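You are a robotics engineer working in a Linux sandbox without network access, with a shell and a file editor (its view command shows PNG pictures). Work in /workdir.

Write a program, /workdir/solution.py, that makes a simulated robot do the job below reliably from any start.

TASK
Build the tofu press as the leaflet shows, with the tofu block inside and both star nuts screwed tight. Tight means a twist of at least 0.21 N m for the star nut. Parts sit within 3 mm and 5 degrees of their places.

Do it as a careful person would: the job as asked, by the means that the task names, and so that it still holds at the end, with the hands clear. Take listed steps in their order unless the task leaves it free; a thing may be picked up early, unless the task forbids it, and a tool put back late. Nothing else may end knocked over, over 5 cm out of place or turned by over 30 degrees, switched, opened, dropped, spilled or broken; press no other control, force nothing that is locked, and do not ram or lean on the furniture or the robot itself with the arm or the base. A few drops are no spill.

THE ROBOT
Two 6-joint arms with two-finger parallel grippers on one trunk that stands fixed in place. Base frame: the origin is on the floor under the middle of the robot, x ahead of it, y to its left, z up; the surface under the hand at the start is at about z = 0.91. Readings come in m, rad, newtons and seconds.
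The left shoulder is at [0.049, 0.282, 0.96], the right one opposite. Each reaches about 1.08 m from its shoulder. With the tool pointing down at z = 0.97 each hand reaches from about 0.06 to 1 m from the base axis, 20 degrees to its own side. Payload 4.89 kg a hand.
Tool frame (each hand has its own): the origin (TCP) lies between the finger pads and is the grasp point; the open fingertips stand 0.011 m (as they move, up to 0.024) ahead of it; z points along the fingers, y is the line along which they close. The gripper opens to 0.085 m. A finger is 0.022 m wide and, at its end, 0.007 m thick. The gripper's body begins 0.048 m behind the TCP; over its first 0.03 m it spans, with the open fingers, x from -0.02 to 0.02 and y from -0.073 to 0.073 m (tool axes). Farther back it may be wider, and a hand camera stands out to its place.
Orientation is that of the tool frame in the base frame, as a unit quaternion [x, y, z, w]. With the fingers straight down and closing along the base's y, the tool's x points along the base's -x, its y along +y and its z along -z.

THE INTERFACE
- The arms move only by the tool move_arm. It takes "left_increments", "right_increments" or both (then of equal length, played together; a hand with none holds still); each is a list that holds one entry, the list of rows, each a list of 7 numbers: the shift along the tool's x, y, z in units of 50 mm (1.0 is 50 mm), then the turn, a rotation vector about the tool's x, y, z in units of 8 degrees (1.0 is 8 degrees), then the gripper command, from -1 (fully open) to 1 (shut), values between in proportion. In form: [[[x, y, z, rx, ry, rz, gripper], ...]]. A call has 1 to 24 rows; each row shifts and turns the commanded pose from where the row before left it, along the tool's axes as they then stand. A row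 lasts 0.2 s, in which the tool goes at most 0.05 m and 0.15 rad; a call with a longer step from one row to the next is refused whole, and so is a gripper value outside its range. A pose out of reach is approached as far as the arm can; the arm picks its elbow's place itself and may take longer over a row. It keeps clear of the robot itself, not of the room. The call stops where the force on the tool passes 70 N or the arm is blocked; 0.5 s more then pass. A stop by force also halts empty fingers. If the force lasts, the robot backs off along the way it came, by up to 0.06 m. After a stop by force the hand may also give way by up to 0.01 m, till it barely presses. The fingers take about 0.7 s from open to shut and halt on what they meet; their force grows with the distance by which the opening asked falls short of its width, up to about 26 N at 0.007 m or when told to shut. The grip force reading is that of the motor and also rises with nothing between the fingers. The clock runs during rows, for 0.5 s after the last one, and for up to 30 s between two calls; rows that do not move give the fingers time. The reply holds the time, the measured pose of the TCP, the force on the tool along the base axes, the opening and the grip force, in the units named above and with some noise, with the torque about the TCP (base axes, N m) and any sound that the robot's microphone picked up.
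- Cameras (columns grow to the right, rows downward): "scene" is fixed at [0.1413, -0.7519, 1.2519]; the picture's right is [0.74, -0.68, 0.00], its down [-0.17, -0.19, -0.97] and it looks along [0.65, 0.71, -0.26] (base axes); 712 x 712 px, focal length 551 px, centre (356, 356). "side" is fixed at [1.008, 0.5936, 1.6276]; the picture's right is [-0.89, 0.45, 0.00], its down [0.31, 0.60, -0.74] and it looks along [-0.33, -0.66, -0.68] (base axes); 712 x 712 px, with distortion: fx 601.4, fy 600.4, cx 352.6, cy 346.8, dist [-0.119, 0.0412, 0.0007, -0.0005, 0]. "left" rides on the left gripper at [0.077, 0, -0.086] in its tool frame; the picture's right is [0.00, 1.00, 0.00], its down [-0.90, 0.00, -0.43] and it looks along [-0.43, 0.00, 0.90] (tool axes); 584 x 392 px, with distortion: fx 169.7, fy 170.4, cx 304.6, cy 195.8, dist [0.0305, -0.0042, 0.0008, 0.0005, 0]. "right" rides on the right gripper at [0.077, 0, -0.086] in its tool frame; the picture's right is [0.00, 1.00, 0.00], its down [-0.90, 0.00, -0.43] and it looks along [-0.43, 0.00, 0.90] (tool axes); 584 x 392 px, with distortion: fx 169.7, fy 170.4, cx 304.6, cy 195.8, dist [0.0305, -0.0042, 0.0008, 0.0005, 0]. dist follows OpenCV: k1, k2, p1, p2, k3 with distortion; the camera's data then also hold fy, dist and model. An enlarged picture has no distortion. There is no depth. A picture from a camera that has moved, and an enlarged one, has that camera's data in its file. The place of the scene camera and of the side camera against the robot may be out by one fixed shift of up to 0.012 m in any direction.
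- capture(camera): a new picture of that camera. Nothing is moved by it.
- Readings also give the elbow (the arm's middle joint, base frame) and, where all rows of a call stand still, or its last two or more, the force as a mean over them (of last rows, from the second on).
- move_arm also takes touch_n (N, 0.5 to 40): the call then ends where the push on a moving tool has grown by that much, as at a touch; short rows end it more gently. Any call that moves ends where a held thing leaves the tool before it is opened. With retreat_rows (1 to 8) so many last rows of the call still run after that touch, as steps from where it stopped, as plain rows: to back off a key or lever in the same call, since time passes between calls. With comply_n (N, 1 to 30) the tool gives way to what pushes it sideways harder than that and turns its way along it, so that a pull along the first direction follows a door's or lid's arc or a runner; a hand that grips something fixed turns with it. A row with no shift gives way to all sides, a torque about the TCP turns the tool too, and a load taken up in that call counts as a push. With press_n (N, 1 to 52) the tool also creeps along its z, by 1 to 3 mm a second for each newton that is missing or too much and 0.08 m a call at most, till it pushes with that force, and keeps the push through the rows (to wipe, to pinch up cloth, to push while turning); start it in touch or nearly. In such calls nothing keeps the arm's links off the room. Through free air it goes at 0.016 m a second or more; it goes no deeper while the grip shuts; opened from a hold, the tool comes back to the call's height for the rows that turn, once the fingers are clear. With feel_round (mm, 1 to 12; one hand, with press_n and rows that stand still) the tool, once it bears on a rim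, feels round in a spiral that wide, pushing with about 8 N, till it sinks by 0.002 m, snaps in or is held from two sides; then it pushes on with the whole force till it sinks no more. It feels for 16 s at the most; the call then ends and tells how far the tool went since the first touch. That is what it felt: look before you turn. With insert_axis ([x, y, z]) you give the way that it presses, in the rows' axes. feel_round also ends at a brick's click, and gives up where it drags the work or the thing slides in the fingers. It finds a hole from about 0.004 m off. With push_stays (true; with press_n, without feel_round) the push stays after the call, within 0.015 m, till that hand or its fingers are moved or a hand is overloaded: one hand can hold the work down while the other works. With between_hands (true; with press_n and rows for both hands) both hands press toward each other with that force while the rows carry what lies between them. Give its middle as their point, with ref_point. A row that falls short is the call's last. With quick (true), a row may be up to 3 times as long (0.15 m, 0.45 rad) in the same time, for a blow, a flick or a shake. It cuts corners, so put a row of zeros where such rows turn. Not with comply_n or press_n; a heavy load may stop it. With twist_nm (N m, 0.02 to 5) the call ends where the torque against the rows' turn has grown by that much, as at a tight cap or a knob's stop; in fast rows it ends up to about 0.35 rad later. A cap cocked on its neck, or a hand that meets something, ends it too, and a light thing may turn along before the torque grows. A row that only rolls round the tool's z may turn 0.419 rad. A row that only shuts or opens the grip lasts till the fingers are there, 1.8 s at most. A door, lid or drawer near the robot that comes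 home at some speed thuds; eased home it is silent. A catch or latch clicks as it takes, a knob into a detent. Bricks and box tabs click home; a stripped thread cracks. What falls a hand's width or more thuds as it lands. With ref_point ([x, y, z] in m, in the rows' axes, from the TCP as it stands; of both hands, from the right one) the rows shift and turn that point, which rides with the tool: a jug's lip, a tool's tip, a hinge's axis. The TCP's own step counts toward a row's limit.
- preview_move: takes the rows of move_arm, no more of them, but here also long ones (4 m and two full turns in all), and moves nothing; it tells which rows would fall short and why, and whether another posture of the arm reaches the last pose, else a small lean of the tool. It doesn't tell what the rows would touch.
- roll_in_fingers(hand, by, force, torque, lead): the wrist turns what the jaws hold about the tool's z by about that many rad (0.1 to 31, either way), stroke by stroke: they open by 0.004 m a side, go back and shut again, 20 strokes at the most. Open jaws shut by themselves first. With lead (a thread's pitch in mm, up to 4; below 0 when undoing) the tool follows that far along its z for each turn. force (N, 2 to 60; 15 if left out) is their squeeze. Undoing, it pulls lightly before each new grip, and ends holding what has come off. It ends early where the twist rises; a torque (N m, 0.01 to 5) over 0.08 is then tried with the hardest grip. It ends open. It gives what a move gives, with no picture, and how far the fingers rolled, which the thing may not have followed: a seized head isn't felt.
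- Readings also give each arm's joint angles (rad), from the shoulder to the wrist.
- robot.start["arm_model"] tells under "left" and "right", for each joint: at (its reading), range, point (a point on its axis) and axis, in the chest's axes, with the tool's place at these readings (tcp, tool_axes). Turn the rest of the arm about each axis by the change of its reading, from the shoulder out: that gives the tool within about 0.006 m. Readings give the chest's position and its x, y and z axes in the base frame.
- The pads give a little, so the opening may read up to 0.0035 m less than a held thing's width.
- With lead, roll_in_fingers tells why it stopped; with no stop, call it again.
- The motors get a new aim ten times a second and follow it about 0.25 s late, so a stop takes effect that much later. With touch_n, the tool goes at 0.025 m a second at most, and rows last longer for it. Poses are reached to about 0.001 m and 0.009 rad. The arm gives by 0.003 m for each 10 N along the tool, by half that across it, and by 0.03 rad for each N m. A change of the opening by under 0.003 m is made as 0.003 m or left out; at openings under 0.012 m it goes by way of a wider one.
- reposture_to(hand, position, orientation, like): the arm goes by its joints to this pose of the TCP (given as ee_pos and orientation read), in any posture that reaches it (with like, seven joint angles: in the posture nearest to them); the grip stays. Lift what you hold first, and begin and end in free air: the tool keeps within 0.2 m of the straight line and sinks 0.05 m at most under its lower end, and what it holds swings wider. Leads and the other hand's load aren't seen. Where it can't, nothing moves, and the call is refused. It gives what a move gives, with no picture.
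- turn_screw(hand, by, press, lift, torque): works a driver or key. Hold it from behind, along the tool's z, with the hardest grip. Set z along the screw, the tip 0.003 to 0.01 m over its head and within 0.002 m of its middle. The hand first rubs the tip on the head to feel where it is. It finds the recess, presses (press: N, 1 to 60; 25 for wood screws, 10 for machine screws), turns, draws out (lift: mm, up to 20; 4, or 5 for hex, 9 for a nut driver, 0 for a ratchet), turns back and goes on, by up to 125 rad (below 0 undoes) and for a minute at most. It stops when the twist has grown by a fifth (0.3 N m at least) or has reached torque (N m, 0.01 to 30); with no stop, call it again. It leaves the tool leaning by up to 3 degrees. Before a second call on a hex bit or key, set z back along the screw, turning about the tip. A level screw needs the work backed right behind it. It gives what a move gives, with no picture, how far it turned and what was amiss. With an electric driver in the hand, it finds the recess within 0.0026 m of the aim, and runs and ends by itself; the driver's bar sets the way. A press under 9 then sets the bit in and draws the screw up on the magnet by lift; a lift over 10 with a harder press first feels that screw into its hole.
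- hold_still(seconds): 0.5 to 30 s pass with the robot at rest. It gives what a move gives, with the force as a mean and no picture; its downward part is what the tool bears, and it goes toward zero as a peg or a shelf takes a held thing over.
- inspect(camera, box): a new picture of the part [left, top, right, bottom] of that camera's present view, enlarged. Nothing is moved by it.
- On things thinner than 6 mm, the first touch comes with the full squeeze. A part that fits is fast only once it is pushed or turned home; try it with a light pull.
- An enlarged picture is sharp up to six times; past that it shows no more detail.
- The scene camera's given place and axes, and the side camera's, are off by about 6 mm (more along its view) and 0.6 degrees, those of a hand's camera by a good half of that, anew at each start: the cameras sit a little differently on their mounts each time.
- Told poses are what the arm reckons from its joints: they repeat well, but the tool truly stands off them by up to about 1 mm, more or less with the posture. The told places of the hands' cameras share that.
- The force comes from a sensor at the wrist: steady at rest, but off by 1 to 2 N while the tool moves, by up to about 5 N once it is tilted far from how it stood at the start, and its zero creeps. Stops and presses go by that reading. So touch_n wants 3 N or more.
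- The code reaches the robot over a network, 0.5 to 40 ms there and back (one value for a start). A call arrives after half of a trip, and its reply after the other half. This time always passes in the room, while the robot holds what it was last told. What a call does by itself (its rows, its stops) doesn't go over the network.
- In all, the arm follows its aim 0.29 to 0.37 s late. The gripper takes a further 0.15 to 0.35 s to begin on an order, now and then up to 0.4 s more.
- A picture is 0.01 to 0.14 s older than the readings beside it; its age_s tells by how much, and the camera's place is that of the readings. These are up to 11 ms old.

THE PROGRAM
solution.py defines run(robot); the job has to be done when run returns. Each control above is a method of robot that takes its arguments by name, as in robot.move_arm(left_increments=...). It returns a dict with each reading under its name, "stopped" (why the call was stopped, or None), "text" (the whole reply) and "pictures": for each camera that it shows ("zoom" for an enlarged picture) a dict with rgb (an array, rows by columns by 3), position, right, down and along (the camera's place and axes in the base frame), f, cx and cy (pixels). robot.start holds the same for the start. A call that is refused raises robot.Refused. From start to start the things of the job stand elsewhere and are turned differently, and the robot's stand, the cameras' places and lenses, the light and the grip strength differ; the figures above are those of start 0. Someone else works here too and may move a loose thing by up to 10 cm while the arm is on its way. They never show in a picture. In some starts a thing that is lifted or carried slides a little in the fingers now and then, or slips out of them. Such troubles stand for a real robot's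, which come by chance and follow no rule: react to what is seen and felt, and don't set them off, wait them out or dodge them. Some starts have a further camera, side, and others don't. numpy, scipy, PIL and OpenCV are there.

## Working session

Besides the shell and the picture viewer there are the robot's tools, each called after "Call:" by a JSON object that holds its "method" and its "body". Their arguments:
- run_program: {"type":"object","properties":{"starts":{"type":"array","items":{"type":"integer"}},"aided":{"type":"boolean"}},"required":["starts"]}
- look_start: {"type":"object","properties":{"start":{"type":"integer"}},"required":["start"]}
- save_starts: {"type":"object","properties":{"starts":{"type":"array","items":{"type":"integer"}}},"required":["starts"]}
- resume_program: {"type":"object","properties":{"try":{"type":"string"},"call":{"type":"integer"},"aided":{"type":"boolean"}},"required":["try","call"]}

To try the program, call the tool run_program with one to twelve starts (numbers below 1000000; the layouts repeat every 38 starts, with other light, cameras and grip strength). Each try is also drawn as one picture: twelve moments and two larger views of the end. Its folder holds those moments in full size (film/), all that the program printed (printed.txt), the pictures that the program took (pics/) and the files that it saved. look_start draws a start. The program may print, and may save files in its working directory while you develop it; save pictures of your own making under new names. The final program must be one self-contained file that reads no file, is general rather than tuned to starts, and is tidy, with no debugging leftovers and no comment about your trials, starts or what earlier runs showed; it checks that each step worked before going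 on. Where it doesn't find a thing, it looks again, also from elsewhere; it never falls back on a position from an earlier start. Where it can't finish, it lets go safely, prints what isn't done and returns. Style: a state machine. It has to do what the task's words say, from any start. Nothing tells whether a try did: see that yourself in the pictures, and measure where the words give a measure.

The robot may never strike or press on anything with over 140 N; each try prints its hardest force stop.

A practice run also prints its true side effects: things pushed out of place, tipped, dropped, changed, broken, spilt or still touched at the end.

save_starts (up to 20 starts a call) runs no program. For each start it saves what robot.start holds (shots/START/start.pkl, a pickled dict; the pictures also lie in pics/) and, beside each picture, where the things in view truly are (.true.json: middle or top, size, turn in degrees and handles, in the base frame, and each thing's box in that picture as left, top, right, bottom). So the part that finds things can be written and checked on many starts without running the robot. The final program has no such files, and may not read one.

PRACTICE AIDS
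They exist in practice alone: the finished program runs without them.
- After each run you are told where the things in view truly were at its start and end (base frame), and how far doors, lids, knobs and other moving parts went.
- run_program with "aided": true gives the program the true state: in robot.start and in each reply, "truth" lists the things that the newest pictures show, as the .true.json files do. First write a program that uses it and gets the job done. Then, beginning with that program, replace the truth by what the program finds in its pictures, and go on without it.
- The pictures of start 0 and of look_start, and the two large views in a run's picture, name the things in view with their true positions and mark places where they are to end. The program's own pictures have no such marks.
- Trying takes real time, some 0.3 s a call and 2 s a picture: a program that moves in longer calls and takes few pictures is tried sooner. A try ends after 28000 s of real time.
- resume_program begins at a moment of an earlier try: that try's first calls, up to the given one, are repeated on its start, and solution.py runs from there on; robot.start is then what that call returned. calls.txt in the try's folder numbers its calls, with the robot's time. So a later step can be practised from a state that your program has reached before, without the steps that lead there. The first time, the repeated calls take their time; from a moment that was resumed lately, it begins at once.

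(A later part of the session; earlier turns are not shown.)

```bash
cd /workdir && cat src/f_plan.py src/g_job.py
```

```text
from e_scene import *  # build:drop


# ---------------------------------------------------------------------------
# Choosing how to take hold
# ---------------------------------------------------------------------------

HOVER = 2.5 * MM
OPEN_BY, RELEASE_BY = 18 * MM, 6 * MM

Hold = collections.namedtuple("Hold", "cost arm tool width")
Plan = collections.namedtuple("Plan", "cost arm tool width seat")
Pull = collections.namedtuple("Pull", "cost thing handle hold step angle")


def holds(kind, arms):
    """The ways to hold a kind of part: the tool's pose in the part's frame, at a cost."""
    grip = kind.grip
    for arm, spin, offset, tilt in itertools.product(arms, kind.turns, grip.offsets, grip.tilts):
        tool = (spin @ shift(offset * MM, 0, grip.height * MM) @ downward(0, tilt * DEG)
                @ shift(z=-fingertip(grip.width * MM)))
        cost = grip.offsets.index(offset) + grip.tilts.index(tilt) + 3 * arms.index(arm)
        yield Hold(cost, arm, tool, grip.width * MM)


def lowest_carry(kind):
    """How far down on the base the fingers can take a part: those that it fills the mould with stay outside."""
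    seat = kind.seats[0][2, 3]
    return max(seat, (WALL_TOP + 2 - kind.grip.height) * MM) if kind in (GRID, TOFU) else seat


def slid(pull, share=1.0):
    """The move that a thing has made after this share of a pull."""
    return about(pull.thing.pose[:3, 3], shift(*pull.step * share) @ turn(z=pull.angle * share))


class Planner:
    """Picks an arm and a hold that reach and keep the hand clear, both where a part is and where it goes."""

    def __init__(self, scene, arms):
        self.scene, self.shoulders = scene, np.array([arm.shoulder for arm in arms])
        self.kit = self.shoulders[:, :2].astype(np.float32)

    def note_kit(self):
        """Nothing unknown stands between the robot and the parts that were seen."""
        self.kit = cv2.convexHull(np.vstack([self.kit, self.scene.points()[:, :2]]).astype(np.float32))[:, 0]

    def beyond_kit(self, points):
        return max([0.0] + [-cv2.pointPolygonTest(self.kit, (float(x), float(y)), True) for x, y, _ in points])

    def reach_cost(self, arm, T, lift):
        slack = min(arm.kinematics.slack(T), arm.kinematics.slack(shift(z=lift) @ T))
        return max(0.0, 30 * MM - slack) / (8 * MM) if slack > 6 * MM else math.inf

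    def room_cost(self, arm, T, gap, points):
        """The cost of the hand standing at a pose, from what it comes near."""
        if not arm.kinematics.allows(T, 0):
            return math.inf
        boxes = hand_shape(gap).boxes_at(T)
        corners = lattice(boxes)
        room = clearance(points[np.linalg.norm(points - T[:3, 3], axis=1) < 0.2], boxes)
        if room < 0 or corners[:, 2].min() < COUNTER + MM:
            return math.inf
        beyond = self.beyond_kit(corners[corners[:, 2] < TRANSIT])
        return max(0.0, 5 * MM - room) / MM + max(0.0, beyond - 25 * MM) / (5 * MM)

    def placings(self, part, seats, arms, base):
        """The plans whose arm reaches the seat with the base at this pose, the cheapest first."""
        kind, plans = part.kind, []
        for hold, seat in itertools.product(holds(kind, arms), seats):
            for spin in kind.turns:
                low = base @ shift(z=lowest_carry(kind) - seat[2, 3]) @ seat @ spin @ hold.tool
                lift = kind.entry + 3 * HOVER - lowest_carry(kind)
                plans.append(Plan(hold.cost + self.reach_cost(hold.arm, low, lift), *hold[1:], seat @ spin))
        return sorted((plan for plan in plans if plan.cost < math.inf), key=lambda plan: plan.cost)

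    def plan(self, part, seats, arms, moved=None, move=np.eye(4)):
        """The best plan for a part, or None. The rack or the base may be thought of as moved."""
        base = self.scene.first(BASE)
        place = (move if moved is base else np.eye(4)) @ base.pose
        start = (move if moved and moved is part.carrier else np.eye(4)) @ part.pose
        lift = part.kind.size[2] + 6 * MM if part.carrier else 20 * MM
        points = np.vstack([apply(move, other.points) if moved and moved in (other, other.carrier) else other.points
                            for other in self.scene.others(part)])
        plans = [plan._replace(cost=plan.cost + self.reach_cost(plan.arm, start @ plan.tool, lift))
                 for plan in self.placings(part, seats, arms, place)]
        best = Plan(math.inf, None, None, None, None)
        for plan in sorted(plans, key=lambda plan: plan.cost):
            if plan.cost >= best.cost:
                break
            low = place @ shift(z=lowest_carry(part.kind) - plan.seat[2, 3]) @ plan.seat @ plan.tool
            cost = plan.cost + self.room_cost(plan.arm, low, plan.width + RELEASE_BY, points)
            if cost < best.cost:
                cost += self.room_cost(plan.arm, start @ plan.tool, plan.width + OPEN_BY, points)
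                cost += abs(plan.arm.kinematics.roll(low) - plan.arm.kinematics.roll(start @ plan.tool)) / 3
            if cost < best.cost:
                best = plan._replace(cost=cost)
        return best if best.arm else None

    def pull(self, part, seats, arms):
        """The least slide of the rack or the base that gives a plan for the part, or None."""
        things = [self.scene.first(BASE)] + ([part.carrier] if part.carrier else [])
        pulls = []
        for thing in things:
            toward = self.shoulders.mean(0) - thing.pose[:3, 3]
            angles = (0, -12, 12, -24, 24) if thing.kind is RACK else (0,)
            for swing, length, angle in itertools.product(range(-60, 61, 20), (15, 25, 35, 44), angles):
                step = turn(z=swing * DEG)[:3, :3] @ unit(toward * [1, 1, 0]) * length * MM
                pulls.append(Pull((length + abs(angle)) / 6, thing, None, None, step, angle * DEG))
        best = Pull(math.inf, *[None] * 5)
        for pull in sorted(pulls, key=lambda pull: pull.cost):
            if pull.cost >= best.cost:
                break
            if not self.can_slide(pull):
                continue
            plan = self.plan(part, seats, arms, pull.thing, slid(pull))
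            if plan and pull.cost + plan.cost < best.cost:
                handle, hold = self.handle(pull, arms)
                if handle:
                    best = pull._replace(cost=pull.cost + plan.cost, handle=handle, hold=hold)
        return best if best.thing else None

    def can_slide(self, pull):
        """Whether a slide stays near the thing's first place, off the other parts and within the kit."""
        thing = pull.thing
        total = slid(pull) @ thing.pose
        if norm((total - thing.home)[:2, 3]) > 45 * MM or abs(heading(inv(thing.home) @ total)) > 25 * DEG:
            return False
        outline = [(thing.pose, thing.kind.size / 2)]
        points = self.scene.points(thing) * [1, 1, 0] + COUNTER * UP
        least = min(clearance(points, outline), 3 * MM)
        return (all(clearance(apply(inv(slid(pull, share)), points), outline) >= least for share in (0.3, 0.6, 1))
                and self.beyond_kit(apply(slid(pull), lattice(outline))) < 8 * MM)

    def handle(self, pull, arms):
        """The part by which a thing is best slid, and the hold on it."""
        thing = pull.thing
        handles = self.scene.riders(thing, BAR) or [thing] if thing.kind is BASE else self.scene.riders(thing)
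        best = (math.inf, None, None)
        for handle in handles:
            points = np.vstack([part.points for part in self.scene.parts if part is not handle])
            for hold in holds(handle.kind, arms):
                T = handle.pose @ hold.tool
                cost = (hold.cost + norm((T - thing.pose)[:2, 3]) / (20 * MM)
                        + self.reach_cost(hold.arm, T, 40 * MM) + self.reach_cost(hold.arm, slid(pull) @ T, 40 * MM))
                if cost < best[0] and abs(hold.arm.kinematics.roll(T)) + abs(pull.angle) < 2.85:
                    cost += self.room_cost(hold.arm, T, hold.width + OPEN_BY, points)
                    best = (cost, handle, hold) if cost < best[0] else best
        return best[1:]
from f_plan import *  # build:drop


# ---------------------------------------------------------------------------
# The job, as a state machine
# ---------------------------------------------------------------------------

State = enum.Enum("State", "SURVEY PLAN FIND PULL FETCH CARRY INSERT SCREW TIGHTEN CHECK RECOVER GIVE_UP FINISH DONE")

LOOKOUTS = [(0.43, -0.17), (0.8, 0.1), (0.6, 0.0), (0.9, 0.25), (0.4, 0.1), (0.7, -0.25), (0.65, 0.3), (0.35, -0.3)]
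TRIES = 7
TIGHT = 0.42

NEAR = np.array([3 * MM, 3 * MM, 1 * MM, 0.1 * DEG, 0.1 * DEG, 2 * DEG])
GRIPPED = np.array([1 * MM, 1.5 * MM, 1 * MM, 0.2 * DEG, 0.1 * DEG, 0.5 * DEG])
SLID = np.array([8 * MM, 1.5 * MM, 8 * MM, 0.3 * DEG, 6 * DEG, 0.5 * DEG])
SEARCH = [(0, 0), (0, 0), (0, 0)]


def foot(kind):
    """The two ends of a part's underside."""
    return np.array([[-0.5, 0, 0], [0.5, 0, 0]]) * kind.size


class Job:
    def __init__(self, robot):
        self.arms = [Arm(robot, "right"), Arm(robot, "left")]
        self.cameras = {arm: Camera(arm) for arm in self.arms}
        self.scene = Scene()
        self.planner = Planner(self.scene, self.arms)
        self.parked = set()
        self.step = self.tries = 0
        self.part = self.plan = self.pull = None
        self.built = []

    arm = property(lambda self: self.arms[0])
    camera = property(lambda self: self.cameras[self.arm])
    base = property(lambda self: self.scene.first(BASE))
    kind = property(lambda self: LEAFLET[self.step])

    def run(self):
        state = State.SURVEY
        while state is not State.DONE:
            try:
                state = getattr(self, "on_" + state.name.lower())()
            except (Trouble, self.arm.robot.Refused) as trouble:
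                print(f"{state.name.lower()}: {trouble}")
                self.tries += 1
                state = (State.DONE if state in (State.GIVE_UP, State.FINISH) else
                         State.RECOVER if self.tries < TRIES else State.GIVE_UP)

    # -- Arms and cameras ---------------------------------------------------

    def park(self, arm):
        if arm not in self.parked:
            spot = arm.shoulder + [0.31, math.copysign(0.34, arm.shoulder[1]), 0.29]
            arm.travel(shift(*spot) @ downward(math.pi), TRANSIT)
            self.parked.add(arm)

    def use(self, arm):
        """Work with this arm from now on; the other one stands aside."""
        self.arms.sort(key=lambda other: other is not arm)
        self.park(self.arms[1])
        self.parked.discard(arm)

    def overlook(self, spot, kinds):
        """Look down on a spot from high up and scan for these kinds. Tells the parts seen."""
        target = np.array([spot[0], spot[1], COUNTER])
        options = [(arm, self.cameras[arm].vantage(target, 0.42, math.pi)) for arm in self.arms]
        options = [(arm, T) for arm, T in options if T is not None]
        if not options:
            return []
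        arm, T = min(options, key=lambda option: option[1][2, 2] + 0.05 * self.arms.index(option[0]))
        self.use(arm)
        arm.opening = OPENING
        arm.travel(T, TRANSIT)
        return self.scene.scan(self.camera.look(target + np.c_[circle(0.27), np.zeros(24)]), kinds)

    def calibrate(self):
        """Look at the base with the wrist turned three ways, to learn how the camera sits."""
        base, views = self.base, []
        target = apply(base.pose, [0, 0, DECK * MM])
        outward = math.atan2(*(target - self.arm.shoulder)[1::-1])
        for turned, aside in ((180, 0), (70, 0.05), (290, -0.05)):
            T = self.camera.vantage(target + base.pose[:3, 0] * aside, 0.27, outward + turned * DEG)
            if T is not None:
                self.arm.opening = OPENING
                self.arm.travel(T, TRANSIT)
                views.append(self.camera.look(base.points, 15))
        base.put(self.camera.calibrate(views, self.scene.shape(base), base.pose, self.scene.boxes(base)), None)

    def locate(self, view, part, reach):
        """Refresh a resting part's pose from a view. Tells how far it moved, or None if it isn't there."""
        result = self.scene.measure(view, part, reach)
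        if result.support < 0.42 or result.seen < 0.15:
            return None
        moved = np.linalg.norm(apply(result.pose, foot(part.kind)) - apply(part.pose, foot(part.kind)), axis=1).max()
        part.put(result.pose, part.carrier)
        return moved

    def approach(self, part, hold):
        """Bring the open fingers over a part and look. Tells whether it is still about where it was."""
        arm = self.arm
        arm.opening = hold.width + OPEN_BY
        lift = part.kind.size[2] - part.kind.grip.height * MM + 30 * MM
        for _ in range(3):
            arm.travel(arm.within_reach(shift(z=lift) @ part.pose @ hold.tool, 6 * MM), TRANSIT)
            things = [part.carrier, part] if part.carrier else [part]
            view = self.camera.look(np.vstack([thing.points for thing in things]), 20)
            moved = [self.locate(view, thing, reach) for thing, reach in zip(things, (12 * MM, 3 * MM))]
            if None in moved:
                return False
            if sum(moved) < 6 * MM:
                return True
        return False

    def seize(self, part, hold):
        """Go down round a part and shut the fingers on it."""
        arm, goal = self.arm, part.pose @ hold.tool
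        arm.move(shift(z=part.kind.size[2] - part.kind.grip.height * MM + 8 * MM) @ goal, speed=CARRY)
        if arm.feel(goal, SLOW):
            raise Trouble(f"the fingers met something on the way to the {part.kind.name}")
        arm.grip(part.kind.grip.squeeze * MM)
        if not part.kind.grip.squeeze and abs(arm.gap - hold.width) > 3.5 * MM:
            raise Trouble(f"the fingers missed the {part.kind.name}")

    def let_go(self, width, lift):
        self.arm.grip(width + RELEASE_BY)
        self.arm.move(self.arm.within_reach(shift(z=lift) @ self.arm.aim, 3 * MM), speed=SLOW * 2)

    # -- Placing ------------------------------------------------------------

    def free_seats(self):
        return [seat for seat in self.kind.seats
                if not any(part.kind is self.kind and norm((part.local - seat)[:2, 3]) < 20 * MM for part in self.built)]

    def observe(self, reach):
        """Look at the held part and the press in one picture. Tells the pose at which the part would sit."""
        part, base, scene = self.part, self.base, self.scene
        near = np.linalg.norm(base.points - part.pose[:3, 3], axis=1) < (1 if reach > 3 * MM else 0.12)
        view = self.camera.look(np.vstack([base.points[near], part.points]))
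        tool = view.camera @ inv(self.camera.mount)
        pivot = shift(*inv(part.local)[:3, 3])
        held = [fit(view, part.kind.shape, tool @ part.local, (), r, sigma, pivot, UPRIGHT)
                for r, sigma in ((MM, GRIPPED), (9 * MM, SLID))]
        held = held[held[1].support > held[0].support + 0.05]
        if held.support < 0.25:
            raise Trouble(f"the {part.kind.name} is not in the fingers")
        part.local = inv(tool) @ held.pose
        press = scene.measure(view, base, reach, NEAR)
        if press.support < 0.3:
            raise Trouble("the press is not where it was")
        base.put(shift(*press.pose[:2, 3], COUNTER) @ turn(z=heading(press.pose)), None)
        seat = self.plan.seat
        if part.kind is SHORT:
            seat = self.crossing(view, press.pose)
        return press.pose @ seat

    def crossing(self, view, base):
        """The seat of a short board, from where the long boards' notches truly are."""
        notches = []
        for board in self.scene.riders(self.base, LONG):
            result = fit(view, LONG.shape, base @ board.local, self.scene.boxes(board), MM, FLAT / 20)
            ends = apply(inv(base) @ result.pose, [[-NOTCH_X * MM, 0, 0], [NOTCH_X * MM, 0, 0]])
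            notches.append(min(ends, key=lambda end: norm(end - self.plan.seat[:3, 3])))
        line, middle = notches[1] - notches[0], np.mean(notches, 0)
        yaw = heading(self.plan.seat)
        return shift(*middle[:2], DECK * MM) @ turn(z=yaw + wrap(math.atan2(line[1], line[0]) - yaw, math.pi))

    def tool_for(self, seat, height):
        """The tool's pose that holds the part over its seat, its underside at this height on the base."""
        return shift(z=height - self.plan.seat[2, 3]) @ seat @ inv(self.part.local)

    def height(self):
        return self.part.pose[2, 3] - COUNTER

    def line_up(self, offset=(0, 0)):
        """Hover just over the entry, as exactly as the pictures and the arm allow."""
        arm, kind, part = self.arm, self.kind, self.part
        seat = self.base.pose @ self.plan.seat
        arm.move(self.tool_for(seat, kind.entry + 4 * HOVER), speed=CARRY)
        if arm.feel(self.tool_for(seat, kind.entry + HOVER), SLOW):
            arm.move(shift(z=4 * HOVER) @ arm.aim, speed=SLOW)
        for _ in range(3):
            seat = self.observe(3 * MM) @ shift(*np.multiply(offset, kind.play))
            goal = self.tool_for(seat, kind.entry + HOVER)
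            error = untwist(inv(arm.pose) @ goal)
            rough = norm(error[:3]) > 2 * MM or norm(error[3:]) > 0.8 * DEG
            if rough:
                arm.move(goal, speed=SLOW)
            arm.settle(goal, apply(part.local, foot(kind)), 0.7 * kind.play)
            if not rough:
                break

    # -- States -------------------------------------------------------------

    def on_survey(self):
        for spot in LOOKOUTS + [None]:
            kinds = [kind for kind in (BASE, RACK, GRID, TOFU, LID, BAR, NUT)
                     if sum(part.kind is kind for part in self.scene.parts) < max(1, len(kind.seats))]
            if not kinds:
                self.planner.note_kit()
                return State.PLAN
            if spot is None:
                raise Trouble("not found: " + ", ".join(kind.name for kind in kinds))
            self.overlook(spot, kinds)

    def on_plan(self):
        if self.step == len(LEAFLET):
            return State.FINISH
        parts = [part for part in self.scene.parts if part.kind is self.kind and part not in self.built]
        self.part = max(parts, key=lambda part: (part.carrier is self.base, norm(part.pose[:2, 3])))
        seats = self.free_seats()
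        if self.kind is NUT:
            seats = [max(seats, key=lambda seat: norm((self.base.pose @ seat)[:2, 3]))]
        self.plan = self.planner.plan(self.part, seats, self.arms)
        if not self.plan or self.plan.cost > 12:
            self.pull = self.planner.pull(self.part, seats, self.arms)
            if self.pull and (not self.plan or self.pull.cost < self.plan.cost):
                return State.PULL
        if not self.plan:
            raise Trouble(f"no way to take the {self.kind.name}")
        return State.FETCH

    def on_find(self):
        thing = self.part.carrier or self.part
        for spot in [thing.pose[:2, 3]] + sorted(LOOKOUTS, key=lambda spot: norm(spot - thing.pose[:2, 3])):
            if thing in self.overlook(spot, [thing.kind]):
                return State.PLAN
        raise Trouble(f"the {thing.kind.name} was not found")

    def on_pull(self):
        pull, hold = self.pull, self.pull.hold
        self.use(hold.arm)
        if not self.camera.calibrated:
            self.calibrate()
        if not self.approach(pull.handle, hold):
            self.part = pull.handle
            raise Trouble(f"the {pull.thing.kind.name} is not where it was")
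        self.seize(pull.handle, hold)
        start = self.arm.aim
        self.arm.play([slid(pull, share) @ start for share in np.linspace(0, 1, 17)[1:]], touch_n=14)
        pull.thing.put(self.arm.pose @ inv(start) @ pull.thing.pose, None)
        pull.thing.put(shift(*pull.thing.pose[:2, 3], COUNTER) @ turn(z=heading(pull.thing.pose)), None)
        self.let_go(hold.width, 50 * MM)
        self.locate(self.camera.look(pull.thing.points, 15), pull.thing, 8 * MM)
        return State.PLAN

    def on_fetch(self):
        part, plan = self.part, self.plan
        self.use(plan.arm)
        if not self.camera.calibrated:
            self.calibrate()
        if not self.approach(part, plan):
            raise Trouble(f"the {part.kind.name} is not where it was")
        self.seize(part, plan)
        lift = part.kind.size[2] + 6 * MM if part.carrier else 20 * MM
        part.put(part.pose, self.arm)
        part.local[:3, 3] -= part.local[:3, 1] * (part.local[:3, 3] @ part.local[:3, 1])
        self.arm.move(shift(z=12 * MM) @ self.arm.aim, speed=SLOW)
        self.arm.move(self.arm.within_reach(shift(z=lift - 12 * MM) @ self.arm.aim, 3 * MM), speed=CARRY)
        return State.CARRY

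    def on_carry(self):
        arm = self.arm
        goal = arm.within_reach(self.tool_for(self.base.pose @ self.plan.seat, HEADROOM - COUNTER))
        arm.travel(goal, goal[2, 3], CARRY)
        self.observe(10 * MM)
        return State.SCREW if self.kind is NUT else State.INSERT

    def on_insert(self):
        arm, kind, part = self.arm, self.kind, self.part
        lowest = lowest_carry(kind)
        for offset in SEARCH:
            self.line_up(offset)
            stopped = arm.feel(shift(z=lowest + 0.3 * MM - self.height()) @ arm.aim, CREEP)
            if self.height() < lowest + 2 * MM:
                if kind.play < 0.8 * MM:
                    self.observe(MM)
                if apply(part.pose, foot(kind))[:, 2].max() < COUNTER + lowest + 2.5 * MM:
                    break
            arm.move(shift(z=kind.entry + 2 * HOVER - self.height()) @ arm.aim, speed=SLOW)
        else:
            raise Trouble(f"the {kind.name} does not go in")
        part.put(self.base.pose @ self.plan.seat, self.base)
        self.let_go(self.plan.width, 30 * MM)
        return State.CHECK

    def on_screw(self):
        arm = self.arm
        self.line_up()
        arm.play([arm.aim] * 8, press_n=6)
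        if abs(self.height() - STUD_TOP * MM) > 2 * MM:
            raise Trouble("the nut does not sit on its stud")
        self.part.put(self.base.pose @ self.plan.seat, self.base)
        for _ in range(4):
            if arm.call("roll_in_fingers", by=31, lead=1.25, torque=0.22):
                return State.TIGHTEN
        raise Trouble("the nut turns without coming down")

    def on_tighten(self):
        """Bear down on the nut, so that the press can't turn on the counter, and twist."""
        arm = self.arm
        arm.grip(0)
        rest = arm.read("wrist_torque")[2]
        arm.move(shift(z=-6 * MM) @ arm.aim, speed=CREEP)
        for _ in range(30):
            arm.play([arm.aim @ turn(z=3 * DEG)])
            if arm.read("wrist_torque")[2] - rest > TIGHT:
                self.let_go(arm.gap + 8 * MM, 40 * MM)
                return State.CHECK
        raise Trouble("the nut does not get tight")

    def on_check(self):
        part, base, arm = self.part, self.base, self.arm
        arm.move(arm.within_reach(shift(z=max(0.0, TRANSIT - arm.aim[2, 3])) @ arm.aim))
        T = self.camera.vantage((part.pose[:3, 3] + base.pose[:3, 3]) / 2, 0.27, heading(arm.aim))
        arm.opening = OPENING
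        arm.move(arm.aim if T is None else T)
        view = self.camera.look(np.vstack([base.points, part.points]))
        if self.locate(view, base, 4 * MM) is None:
            raise Trouble("the press is not where it was")
        boxes = self.scene.boxes(part)
        if part.kind is NUT:
            part.put(max((fit(view, NUT.shape, part.pose @ turn(z=a * DEG), boxes, 3 * MM) for a in (-20, 0, 20)),
                         key=lambda result: result.support).pose, base)
        fits = [fit(view, part.kind.shape, part.pose, boxes, r, LOOSE, axes=UPRIGHT) for r in (MM, 8 * MM)]
        result = fits[fits[1].support > fits[0].support + 0.05]
        corners = lattice(part.kind.shape.boxes)
        off = np.abs(apply(result.pose, corners) - apply(part.pose, corners)).max(0)
        part.put(result.pose, base)
        if result.support < 0.35 or off[2] > 2.5 * MM or off.max() > 4 * MM:
            raise Trouble(f"the {part.kind.name} does not sit in its place")
        part.local = shift(*part.local[:2, 3], self.plan.seat[2, 3]) @ turn(z=heading(part.local))
        self.built.append(part)
        self.step, self.tries = self.step + 1, 0
        return State.PLAN

    def on_recover(self):
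        if self.part is None:
            return State.SURVEY
        if self.part.carrier is self.arm:
            return State.GIVE_UP
        self.let_go(self.arm.gap, 40 * MM)
        return State.FIND

    def on_give_up(self):
        print("Not done: " + ", ".join(kind.name for kind in LEAFLET[self.step:]))
        return State.DONE

    def on_finish(self):
        self.park(self.arm)
        print("The press is built.")
        return State.DONE


def run(robot):
    Job(robot).run()
```

```bash
cd /workdir && cat dev/hooks.py dev/show.py dev/x2.py dev/x2d.py dev/x2e.py dev/stub.py dev/plot.py dev/mont.py
```

```text
"""Development harness: logs states, moves and fits, and keeps every view with its fits."""
import sys,time,pickle,traceback; sys.path[:0]=['/workdir/src','/workdir/dev']
import g_job, e_scene, c_vision, d_arm, f_plan
from g_job import *
np.set_printoptions(suppress=True,linewidth=220,precision=2)
U=np.r_[[MM]*3,[DEG]*3]
VIEWS=[]; T0=time.time(); JOB=[None]; CALLS=[0]
LOG=[None]; SIM=[0]
def P(*a):
    if LOG[0] is None: LOG[0]=open('log.txt','w')
    print(f'[{CALLS[0]}]',*a,file=LOG[0],flush=True)
def print_(*a): P('PRINT',*a); print(*a)
g_job.print=print_
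class Proxy:
    def __init__(s,robot): s._r=robot; s.start=robot.start; s.Refused=robot.Refused; s.last=robot.start
    def __getattr__(s,name):
        f=getattr(s._r,name)
        def call(**k):
            CALLS[0]+=1; r=f(**k); s.last=r; SIM[0]=r.get('time_s',SIM[0])
            extra={a:b for a,b in r.items() if not a.startswith(('left_','right_','chest','text','pictures','truth','stopped','time_s')) and 'joints allow' not in a and 'times;' not in a}
            if r.get('stopped') or extra: P('   !',name,r.get('stopped'),extra,*[f"{h[0]}F {r[h+'_contact_force']} gap {r[h+'_finger_gap']}" for h in('left','right') if h+'_increments' in k or k.get('hand')==h])
            return r
        return call
def name_of(shape):
    for k in(BASE,RACK,LONG,SHORT,GRID,TOFU,LID,BAR,NUT):
        n=len(k.shape.samples)
        if shape is k.shape or len(shape.samples)>=n and np.allclose(shape.samples[:n],k.shape.samples): return k.name
    return '?'
_fit=c_vision.fit
def fit_(view,shape,T,boxes=(),reach=6*MM,sigma=FLAT,pivot=np.eye(4),axes=IN_PLANE):
    r=_fit(view,shape,T,boxes,reach,sigma,pivot,axes)
    caller=sys._getframe(1).f_code.co_name
    if caller=='measure': caller=sys._getframe(2).f_code.co_name
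    if hasattr(view,'log'): view.log['fits'].append(dict(name=name_of(shape),caller=caller,samples=shape.samples.astype(np.float32),own=shape.boxes,T=T,boxes=list(boxes),reach=reach,sigma=sigma,pivot=pivot,axes=axes,result=r,camera=view.camera))
    if caller!='scan' or r.support>.45:
        P(f"     v{getattr(view,'log',{}).get('n')} {caller} {name_of(shape)} r{reach/MM:.0f} sup {r.support:.2f} seen {r.seen:.2f} d",untwist(inv(T)@r.pose)/U, np.round(r.pose[:3,3],3).tolist() if caller=='scan' else '')
    return r
for m in(g_job,e_scene): m.fit=fit_
_View=c_vision.View
class View_(_View):
    def __init__(s,picture,camera,blinds=()):
        super().__init__(picture,camera,blinds)
        pic={k:v for k,v in picture.items() if k!='rgb'}; pic['png']=cv2.imencode('.png',np.asarray(picture['rgb']))[1]
        s.log=dict(n=len(VIEWS),call=CALLS[0],pic=pic,camera=camera,blinds=list(blinds),fits=[]); VIEWS.append(s.log)
e_scene.View=View_
def wrap_(cls,name,before=None,after=None):
    f=getattr(cls,name)
    def g(s,*a,**k):
        n=CALLS[0]
        if before: before(s,*a,**k)
        r=f(s,*a,**k)
        if after: after(s,r,CALLS[0]-n,*a,**k)
        return r
    setattr(cls,name,g)
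def truth_rel(job):
    tr=job.arm.robot.last.get('truth') or []
    return '; '.join(f"{t['name'][:9]} {t['centre']} {t['yaw']:.0f} t{t['tilt']}" for t in tr if job.part and t['name'][:4] in(job.part.kind.name[:4],'pres'))
for st in State:
    if st is not State.DONE:
        wrap_(Job,'on_'+st.name.lower(),lambda s,st=st:P(f'== {st.name} step {s.step} {s.arm.side} sim {SIM[0]} real {time.time()-T0:.0f} cpu {time.process_time():.0f}'))
def planned(s,r,n):
    if s.plan and s.step<10: P('   plan',s.kind.name,s.plan.arm.side,'cost %.1f'%s.plan.cost,'tool',untwist(s.plan.tool)[:3]/MM,'tilt %.0f'%math.degrees(math.acos(-s.plan.tool[2,2].clip(-1,1))),'seat',s.plan.seat[:3,3]/MM)
    if r is State.PULL: P('   pull',s.pull.thing.kind.name,s.pull.step/MM,s.pull.angle/DEG)
wrap_(Job,'on_plan',None,planned)
wrap_(Arm,'settle',None,lambda s,r,n,goal,points,tol:P('     settle',n,'calls, miss',((apply(goal,points)-apply(s.pose,points))/MM).round(2).tolist()))
wrap_(Arm,'feel',None,lambda s,r,n,goal,*a,**k:P('     feel',r,'short',(s.pose-goal)[:3,3]/MM,'F',s.read('contact_force'),'M',s.read('wrist_torque')))
wrap_(Arm,'grip',None,lambda s,r,n,o:P('     grip',round(o/MM,1),'gap',s.gap,s.read('gripper_force')))
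wrap_(Camera,'calibrate',None,lambda s,r,n,*a:P('   mount',s.arm.side,untwist(inv(s.nominal)@s.mount)/U,'base',r[:2,3].round(4).tolist(),heading(r)/DEG))
wrap_(Job,'observe',None,lambda s,r,n,*a:P('     part in seat',untwist(inv(r)@s.part.pose)/U,'in hand',untwist(s.plan.tool@s.part.local)/U))
def truth_line(s,*a):
    tr=s.arm.robot.last.get('truth') or []
    if s.part is None or not tr: return
    c=apply(s.part.pose,[0,0,s.part.kind.size[2]/2])
    t=min(tr,key=lambda t:norm(np.array(t['centre'])-c))
    P('     truth',t['name'],'off',(np.array(t['centre'])-c)/MM,{k:v for k,v in t.items() if k in('yaw','tilt')},'yaw believed %.1f'%(heading(s.part.pose)/DEG))
wrap_(Job,'on_insert',truth_line,truth_line); wrap_(Job,'on_check',None,truth_line)
def run(robot,job=Job):
    try: JOB[0]=job(Proxy(robot)); JOB[0].run()
    except Exception: traceback.print_exc(file=sys.stdout)
    finally:
        P('end real %.0f cpu %.0f'%(time.time()-T0,time.process_time()))
        for v in VIEWS:
            for f in v['fits']: f['result']=tuple(f['result'])
        pickle.dump(VIEWS,open('views.pkl','wb'))
"""show.py RUN n n n ... : draws the last fit of each thing on those views."""
import sys,glob,pickle; sys.path[:0]=['/workdir/src','/workdir/dev']
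from c_vision import *
from common import save
np.set_printoptions(suppress=True,linewidth=220,precision=2)
U=np.r_[[MM]*3,[DEG]*3]
def views(run): return pickle.load(open(glob.glob(f'/workdir/runs/{run}*/views.pkl')[0],'rb'))
def mk(v):
    pic=dict(v['pic'],rgb=cv2.imdecode(v['pic']['png'],1)); return View(pic,v['fits'][-1]['camera'] if v['fits'] else v['camera'],v['blinds']),pic['rgb']
def shape_of(f):
    s=Shape(); s.samples=f['samples'].astype(float); s.boxes=f['own']; return s
def draw(view,rgb,items,k=1.5):
    im=cv2.resize(rgb,None,fx=k,fy=k,interpolation=cv2.INTER_CUBIC)
    for shape,T,boxes in items:
        tr=Trace([view],shape,T,boxes,1*MM)
        if not len(tr.weight): continue
        w=tr.match(np.zeros(len(tr.weight)),.35*MM)[1]
        for q,s in zip((view.project(tr.points)+.5)*k-.5,w): cv2.circle(im,(int(q[0]*16),int(q[1]*16)),12,(0,255,0) if s>.4 else (255,0,255),-1,cv2.LINE_AA,4)
    return im
def sheet(ims,cols):
    H=max(i.shape[0] for i in ims); rows=[]
    for k in range(0,len(ims),cols): rows.append(np.hstack([np.pad(i,((0,H-i.shape[0]),(0,4),(0,0))) for i in ims[k:k+cols]]))
    W=max(r.shape[1] for r in rows); return np.vstack([np.pad(r,((0,4),(0,W-r.shape[1]),(0,0))) for r in rows])
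if __name__=='__main__':
    V=views(sys.argv[1]); ims=[]; ns=sys.argv[2:]; k=1 if len(ns)>4 else 1.5
    for n in ns:
        v=V[int(n)]; view,rgb=mk(v); best={}
        for f in v['fits']:
            key=(f['name'],tuple(np.round(f['result'][0][:2,3]/.025)))
            if f['caller']=='scan' and f['result'][1]<.47: continue
            if key not in best or f['result'][1]>best[key]['result'][1]: best[key]=f
        im=draw(view,rgb,[(shape_of(f),f['result'][0],f['boxes']) for f in best.values()],k)
        cv2.putText(im,n,(4,16),0,.6,(255,255,0),2); ims.append(im)
    save('m.png',sheet(ims,3 if len(ns)>4 else 2))
"""Peck experiment."""
import sys,os; sys.path[:0]=['/workdir/src','/workdir/dev']
import hooks
from hooks import *
rng=np.random.default_rng(int(os.getcwd().split('start')[-1])); DATA=[]
def scene_view(job,centre):
    p=job.arm.robot.start['pictures']['scene']; l=apply(inv(told_pose(p)),centre); c=l[:2]/l[2]*p['f']+[p['cx'],p['cy']]
    pic=job.arm.robot.inspect(camera='scene',box=[int(v) for v in np.r_[c-60,c+60]])['pictures']['zoom']
    return e_scene.View(pic,told_pose(pic))
class X(Job):
    def observe(s,reach):
        part,base,scene=s.part,s.base,s.scene
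        view=s.view=s.camera.look(np.vstack([base.points,part.points]))
        press=scene.measure(view,base,reach,NEAR)
        base.put(shift(*press.pose[:2,3],COUNTER)@turn(z=heading(press.pose)),None)
        return base.pose@s.plan.seat
    def on_insert(s):
        arm,kind,part=s.arm,s.kind,s.part; low=lowest_carry(kind)
        if s.step>3: return State.DONE
        for k in range(24):
            off=np.zeros(2)
            if k<11: off[k%2]=rng.uniform(-2,2)*MM
            seat=s.base.pose@s.plan.seat
            arm.move(s.tool_for(seat@shift(*off),kind.entry+4*MM),speed=.06)
            seat=s.observe(3*MM); sv=scene_view(s,s.base.pose[:3,3]+UP*.06)
            rel=untwist(inv(seat)@part.pose)/U; t0=arm.pose
            depth=low+(0 if k>=11 else 1*MM if kind is LONG else 18*MM)
            stopped=arm.feel(shift(z=depth-s.height())@arm.aim,.012 if kind is LONG else .02,8)
            after=untwist(inv(seat)@part.pose)/U; ok=s.height()<depth+2*MM
            P('PECK',s.step,k,rel,'->',after,'ok' if ok else 'STUCK','stop' if stopped else '',arm.read('contact_force'))
            DATA.append(dict(step=s.step,k=k,rel=rel,after=after,ok=ok,stopped=stopped,hand=s.view.log['n'],scene=sv.log['n'],tool=t0,local=part.local,base=s.base.pose,seat=s.plan.seat,kind=kind.name,
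                             riders=[(r.kind.name,r.local) for r in s.scene.riders(s.base)],gap=arm.gap,mount=s.camera.mount,plan=s.plan.tool))
            pickle.dump(DATA,open('data.pkl','wb'))
            if ok and k>=11: break
            arm.move(shift(z=kind.entry+8*MM-s.height())@arm.aim,speed=.04)
        else: return State.DONE
        part.put(s.base.pose@s.plan.seat,s.base); s.let_go(s.plan.width,30*MM)
        s.built.append(part); s.step+=1
        arm.move(arm.within_reach(shift(z=max(0.0,TRANSIT-arm.aim[2,3]))@arm.aim))
        return State.PLAN if s.step<4 else State.DONE
def run(robot): hooks.run(robot,X)
import sys,time; sys.path[:0]=['/workdir/src','/workdir/dev']
from show import *
from e_scene import *
from plot import scatter
KIND={k.name:k for k in(LONG,SHORT)}
NEAR = np.array([3 * MM, 3 * MM, 1 * MM, 0.1 * DEG, 0.1 * DEG, 2 * DEG])
SLID = np.array([6 * MM, 1 * MM, 6 * MM, 0.3 * DEG, 5 * DEG, 0.4 * DEG])
def align(view,shape,B,boxes,reach,sigma):
    pivot=pose((0,0,.03),(inv(B)@view.camera)[:3,:3])
    r=fit([view],shape,B,boxes,reach,sigma,pivot)
    view.camera=B@inv(r.pose)@view.camera; return r
OUT={}
for run in sys.argv[1:]:
    V=views('024_start'+run); D=pickle.load(open(f'/workdir/runs/024_start{run}/data.pkl','rb')); cam=None; step=None; out=[]
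    for d in D:
        kind=KIND[d['kind']]; hv,hrgb=mk(V[d['hand']]); sv,srgb=mk(V[d['scene']]); t0=time.time()
        if d['step']!=step: local=d['local']; step=d['step']
        tool=d['tool']; sv.blinds=hand_shape(d['gap']).boxes_at(tool)
        shape=loaded(BASE,[(KIND[n],l) for n,l in d['riders']]); pb=kind.shape.boxes_at(tool@local)
        B=fit([hv],shape,d['base'],pb,2*MM,NEAR).pose
        if cam is None:
            told=sv.camera; r=align(sv,shape,B,pb,25*MM,np.r_[[12*MM]*3,[.7*DEG]*3]); r=align(sv,shape,B,pb,3*MM,np.r_[[12*MM]*3,[.7*DEG]*3]); print(run,'first align',r.support,untwist(inv(told)@sv.camera)/U)
        else: sv.camera=cam; r=align(sv,shape,B,pb,2*MM,np.r_[[1.5*MM]*3,[.2*DEG]*3])
        cam=sv.camera
        pivot=shift(*inv(local)[:3,3]); bb=shape.boxes_at(B)
        fs=[fit([hv,sv],kind.shape,tool@local,bb,rr,SLID,pivot,UPRIGHT) for rr in (MM,10*MM)]
        f=fs[fs[1].support>fs[0].support+.02]; local=inv(tool)@f.pose
        rel=untwist(inv(B@d['seat'])@f.pose)/U
        print(run,step,d['k'],'sb %.2f'%r.support,'sup %.2f %.2f'%(fs[0].support,fs[1].support),'hand',untwist(inv(d['local'])@local)/U,'rel',rel,'ok' if d['ok'] else 'STUCK','%.1fs'%(time.time()-t0),flush=True)
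        out.append((step,rel,d['ok'],d['after']))
    pickle.dump(out,open(f'/tmp/x2_{run}.pkl','wb'))
import sys,pickle; sys.path[:0]=['/workdir/dev']
from plot import *; from common import save
rows=[]
for step in range(4):
    row=[]
    for run in (22,25,28,31,33,9):
        D=[d for d in pickle.load(open(f'/tmp/x2_{run}.pkl','rb')) if d[0]==step]
        row.append(scatter([d[1][0] for d in D],[d[1][1] for d in D],[.33 if d[2] else 0 if abs(d[1][4])<1 else .8 for d in D],(-3,3,-3,3),290,f'{run} step {step}',1))
    rows.append(np.hstack(row))
save('m.png',np.vstack(rows))
import sys; sys.path.insert(0,'/workdir/dev')
from hooks import run
import numpy as np, cv2
def scatter(x,y,c=None,lim=(-1,1,-1,1),size=320,title='',grid=.5):
    im=np.full((size,size,3),255,np.uint8); X=lambda v:int((v-lim[0])/(lim[1]-lim[0])*size); Y=lambda v:int(size-(v-lim[2])/(lim[3]-lim[2])*size)
    gx,gy=grid if isinstance(grid,tuple) else (grid,grid)
    for g in np.arange(np.ceil(lim[0]/gx)*gx,lim[1],gx): cv2.line(im,(X(g),0),(X(g),size),(120,)*3 if abs(g)<1e-9 else (220,)*3,1)
    for g in np.arange(np.ceil(lim[2]/gy)*gy,lim[3],gy): cv2.line(im,(0,Y(g)),(size,Y(g)),(120,)*3 if abs(g)<1e-9 else (220,)*3,1)
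    for i,(a,b) in enumerate(zip(x,y)):
        col=(0,0,0) if c is None else tuple(int(v) for v in cv2.cvtColor(np.uint8([[[int(c[i]%1*179),255,220]]]),cv2.COLOR_HSV2RGB)[0,0])
        cv2.circle(im,(X(a),Y(b)),3,col,-1,cv2.LINE_AA)
    cv2.putText(im,title,(4,14),0,.45,(0,0,0),1); cv2.rectangle(im,(0,0),(size-1,size-1),(0,0,0),1); return im
import sys, cv2, numpy as np
out=sys.argv[1]; cols=int(sys.argv[2]); w=int(sys.argv[3]); fs=sys.argv[4:]
ims=[]
for f in fs:
    im=cv2.imread(f); h=int(im.shape[0]*w/im.shape[1]); im=cv2.resize(im,(w,h),interpolation=cv2.INTER_AREA if w<im.shape[1] else cv2.INTER_CUBIC)
    cv2.putText(im,f.split('/')[-1][:-4],(5,18),0,0.55,(0,255,255),1); ims.append(im)
H=max(i.shape[0] for i in ims)
ims=[np.pad(i,((0,H-i.shape[0]),(0,0),(0,0))) for i in ims]
while len(ims)%cols: ims.append(np.zeros_like(ims[0]))
cv2.imwrite('/workdir/viz/'+out,np.vstack([np.hstack(ims[k:k+cols]) for k in range(0,len(ims),cols)]))
```

View /workdir/start0/pics/000_scene.png

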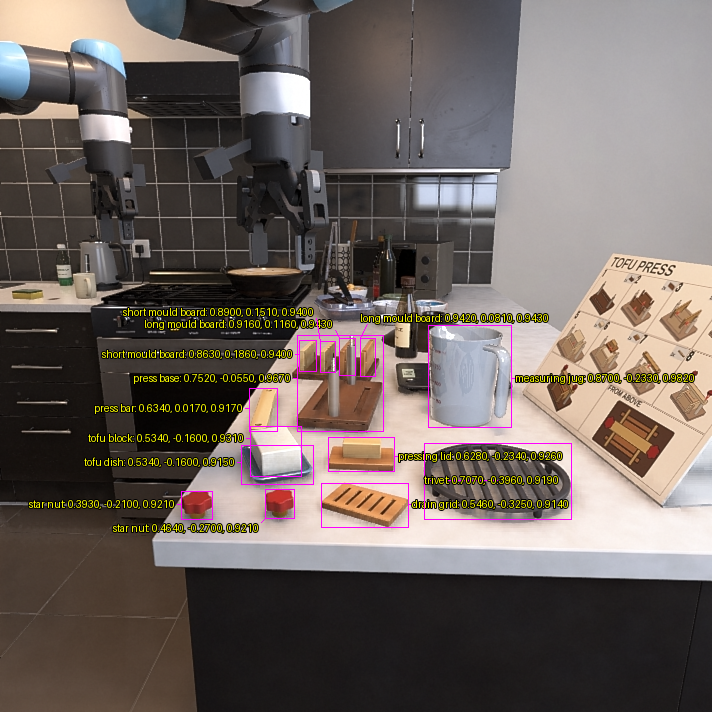

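```bash
cd /workdir && grep -h -E "^(22|28|33|9) [23] " /tmp/a.txt /tmp/b.txt | awk 'NR%3==1' | cut -c1-170 | head -50
```

```text
33 2 0 sb 0.76 sup 0.77 0.77 hand [ 0.83 -0.01  2.64 -0.13  0.18  0.36] rel [ 2.03  0.57 56.53 -0.17 -0.22 -0.15] ok 0.4s
33 2 3 sb 0.18 sup 0.23 0.28 hand [16.98 -0.53 -2.59 -0.61 -1.58 -0.22] rel [17.87  0.04 51.12 -0.74 -2.04 -0.3 ] ok 0.4s
33 2 6 sb 0.00 sup 0.70 0.71 hand [17.92 -0.75  1.82 -0.75  2.44  0.18] rel [17.34  0.28 56.72 -0.96  2.01  0.05] ok 0.2s
33 2 9 sb 0.00 sup 0.71 0.70 hand [23.95 -0.91  1.62 -0.83  5.4   0.18] rel [22.41  1.54 55.6  -0.92  4.89  0.03] ok 0.2s
33 3 0 sb 0.00 sup 0.60 0.70 hand [-1.48  0.09  0.73  0.43  2.28  0.18] rel [-4.73  0.75 53.73  0.33  2.   -0.11] STUCK 0.3s
33 3 3 sb 0.00 sup 0.78 0.78 hand [-1.47  0.77  0.86  1.1   2.48 -0.09] rel [-1.42  1.38 54.33  1.22  2.38 -0.04] ok 0.3s
33 3 6 sb 0.00 sup 0.76 0.77 hand [-1.72  1.02  1.05  1.29  2.25 -0.07] rel [-2.39  1.17 54.05  1.46  2.12  0.01] STUCK 0.2s
33 3 9 sb 0.00 sup 0.76 0.78 hand [-1.03  1.07  1.61  1.27  2.05 -0.07] rel [-1.46  0.07 55.02  1.31  2.15  0.37] STUCK 0.2s
9 2 0 sb 0.76 sup 0.76 0.82 hand [-0.75 -0.71  0.74  0.02 -0.14 -0.33] rel [ 0.15 -0.12 54.66  0.24  0.04 -0.27] ok 0.3s
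9 2 3 sb 0.38 sup 0.37 0.41 hand [-11.74  -0.18   7.67   0.24   0.71  -0.61] rel [-11.59   2.03  62.02   0.39   0.89  -0.56] STUCK 0.4s
9 2 6 sb 0.00 sup 0.76 0.77 hand [-16.42  -0.61   2.67  -0.22  -0.71  -0.16] rel [-14.3   -0.7   56.24  -0.19  -0.9    0.21] ok 0.2s
9 2 9 sb 0.00 sup 0.76 0.72 hand [-20.91  -0.96   3.24  -0.24   0.14  -0.07] rel [-19.92  -0.08  56.72  -0.25  -0.05   0.27] ok 0.2s
9 3 0 sb 0.00 sup 0.56 0.72 hand [-1.9  -0.83 -0.13 -0.17  2.26  0.02] rel [-1.33 -1.21 52.55 -0.56  2.31 -0.22] ok 0.2s
9 3 3 sb 0.00 sup 0.75 0.75 hand [-2.88 -1.08  0.95 -0.41  4.36 -0.47] rel [-3.45 -2.27 55.32 -0.84  4.4  -0.69] ok 0.2s
9 3 6 sb 0.00 sup 0.73 0.73 hand [-2.74 -1.04  0.89 -0.28  4.2  -0.58] rel [-4.89 -0.96 54.99 -0.38  4.08 -0.72] STUCK 0.2s
9 3 9 sb 0.00 sup 0.73 0.74 hand [-2.53 -0.86  1.03 -0.26  3.69 -0.59] rel [-2.79  0.96 55.55 -0.36  3.6  -0.75] STUCK 0.2s
28 2 0 sb 0.78 sup 0.81 0.81 hand [-0.16  1.01 -0.36 -0.22 -0.03 -0.24] rel [-0.89  0.58 51.61 -0.31  0.22 -0.85] STUCK 0.4s
28 2 3 sb 0.68 sup 0.49 0.58 hand [ -1.68   0.78 -10.65  -0.36  -0.24  -0.4 ] rel [-0.67  1.32 41.91 -0.36  0.04 -0.85] STUCK 0.4s
28 2 6 sb 0.00 sup 0.80 0.80 hand [-0.76  0.9  -0.19 -0.46  1.21 -0.33] rel [ 1.22  2.49 53.51 -0.12  0.96 -0.83] STUCK 0.3s
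28 2 9 sb 0.00 sup 0.80 0.80 hand [-0.88  0.43  0.13 -0.39  1.67 -0.34] rel [ 0.31  2.33 53.79 -0.79  1.41 -0.04] STUCK 0.2s
28 2 12 sb 0.00 sup 0.80 0.80 hand [-1.06  0.71  0.39 -0.35  1.3  -0.41] rel [-0.63  1.84 53.6  -0.05  0.93 -0.19] STUCK 0.2s
28 2 15 sb 0.00 sup 0.80 0.80 hand [-1.06  0.72  0.12 -0.44  1.78 -0.34] rel [-0.23  1.54 53.32 -0.17  1.42 -0.35] STUCK 0.2s
28 2 18 sb 0.00 sup 0.80 0.80 hand [-1.39  0.67  0.03 -0.43  1.81 -0.3 ] rel [-1.43  1.64 53.26 -0.16  1.65  0.06] ok 0.2s
28 3 2 sb 0.00 sup 0.77 0.78 hand [-1.81  0.87  0.83 -0.21  2.12 -0.14] rel [-2.12  2.66 54.06 -0.01  2.29 -0.56] STUCK 0.2s
28 3 5 sb 0.00 sup 0.76 0.76 hand [-1.71  0.96  0.52 -0.28  1.74 -0.28] rel [-1.67  2.5  54.2  -0.43  1.43 -0.39] STUCK 0.2s
28 3 8 sb 0.00 sup 0.76 0.74 hand [-1.59  0.36  0.51 -0.58  1.34 -0.36] rel [ 0.59  0.13 53.34 -1.05  1.35 -0.53] ok 0.2s
28 3 11 sb 0.00 sup 0.78 0.78 hand [-1.03  0.35  0.26 -0.48  0.46 -0.32] rel [-0.92  1.04 54.68 -0.23  0.59  0.05] ok 0.2s
22 2 2 sb 0.36 sup 0.39 0.45 hand [ 2.54  1.93 14.54  0.61 -2.06 -0.63] rel [ 2.88  1.6  67.19  1.25 -2.13 -1.22] ok 0.4s
22 2 5 sb 0.00 sup 0.62 0.60 hand [-7.67  1.66 15.42  0.34  0.38 -0.35] rel [-6.25  1.71 68.06  1.    0.3  -0.95] ok 0.2s
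22 2 8 sb 0.00 sup 0.63 0.60 hand [-7.85  1.81 15.74  0.24  0.36 -0.34] rel [-6.06  2.15 68.18  0.88  0.27 -0.93] STUCK 0.2s
22 2 11 sb 0.00 sup 0.62 0.60 hand [-7.93  1.48 15.62  0.17  1.2  -0.43] rel [-7.52  1.98 68.29  0.53  0.52 -0.34] ok 0.2s
22 3 2 sb 0.00 sup 0.53 0.55 hand [-0.04  1.61 -0.49  1.05  1.75 -0.38] rel [ 2.42 -0.14 51.81  1.13  1.05 -0.73] STUCK 0.2s
22 3 5 sb 0.00 sup 0.57 0.55 hand [-0.27  1.67 -0.49  1.2   1.8  -0.37] rel [ 1.03 -1.25 52.37  0.9   1.47 -0.21] STUCK 0.2s
22 3 8 sb 0.00 sup 0.60 0.57 hand [-3.19  1.75 -1.68  1.31  2.72 -0.42] rel [-5.7   0.15 51.62  1.13  2.57 -0.  ] STUCK 0.2s
22 3 11 sb 0.00 sup 0.56 0.54 hand [-2.91  1.7  -1.81  1.22  2.3  -0.37] rel [-3.37  1.03 51.35  0.97  2.15  0.04] STUCK 0.2s
22 3 14 sb 0.00 sup 0.55 0.55 hand [-3.33  1.6  -1.84  1.29  2.5  -0.37] rel [-4.01  1.89 51.45  1.28  1.89 -0.58] STUCK 0.2s
22 3 17 sb 0.00 sup 0.60 0.60 hand [-3.2   1.61 -2.26  1.34  2.94 -0.44] rel [-4.15  2.7  50.48  1.23  2.89 -0.57] STUCK 0.2s
22 3 20 sb 0.00 sup 0.55 0.57 hand [-3.84  1.73 -1.01  1.18  3.06 -0.38] rel [-4.13  1.3  51.64  1.15  2.61 -0.25] STUCK 0.2s
22 3 23 sb 0.00 sup 0.60 0.57 hand [-2.97  1.85 -3.73  1.34  4.39 -0.35] rel [-3.56  1.47 50.61  1.41  4.26 -0.34] STUCK 0.2s
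```

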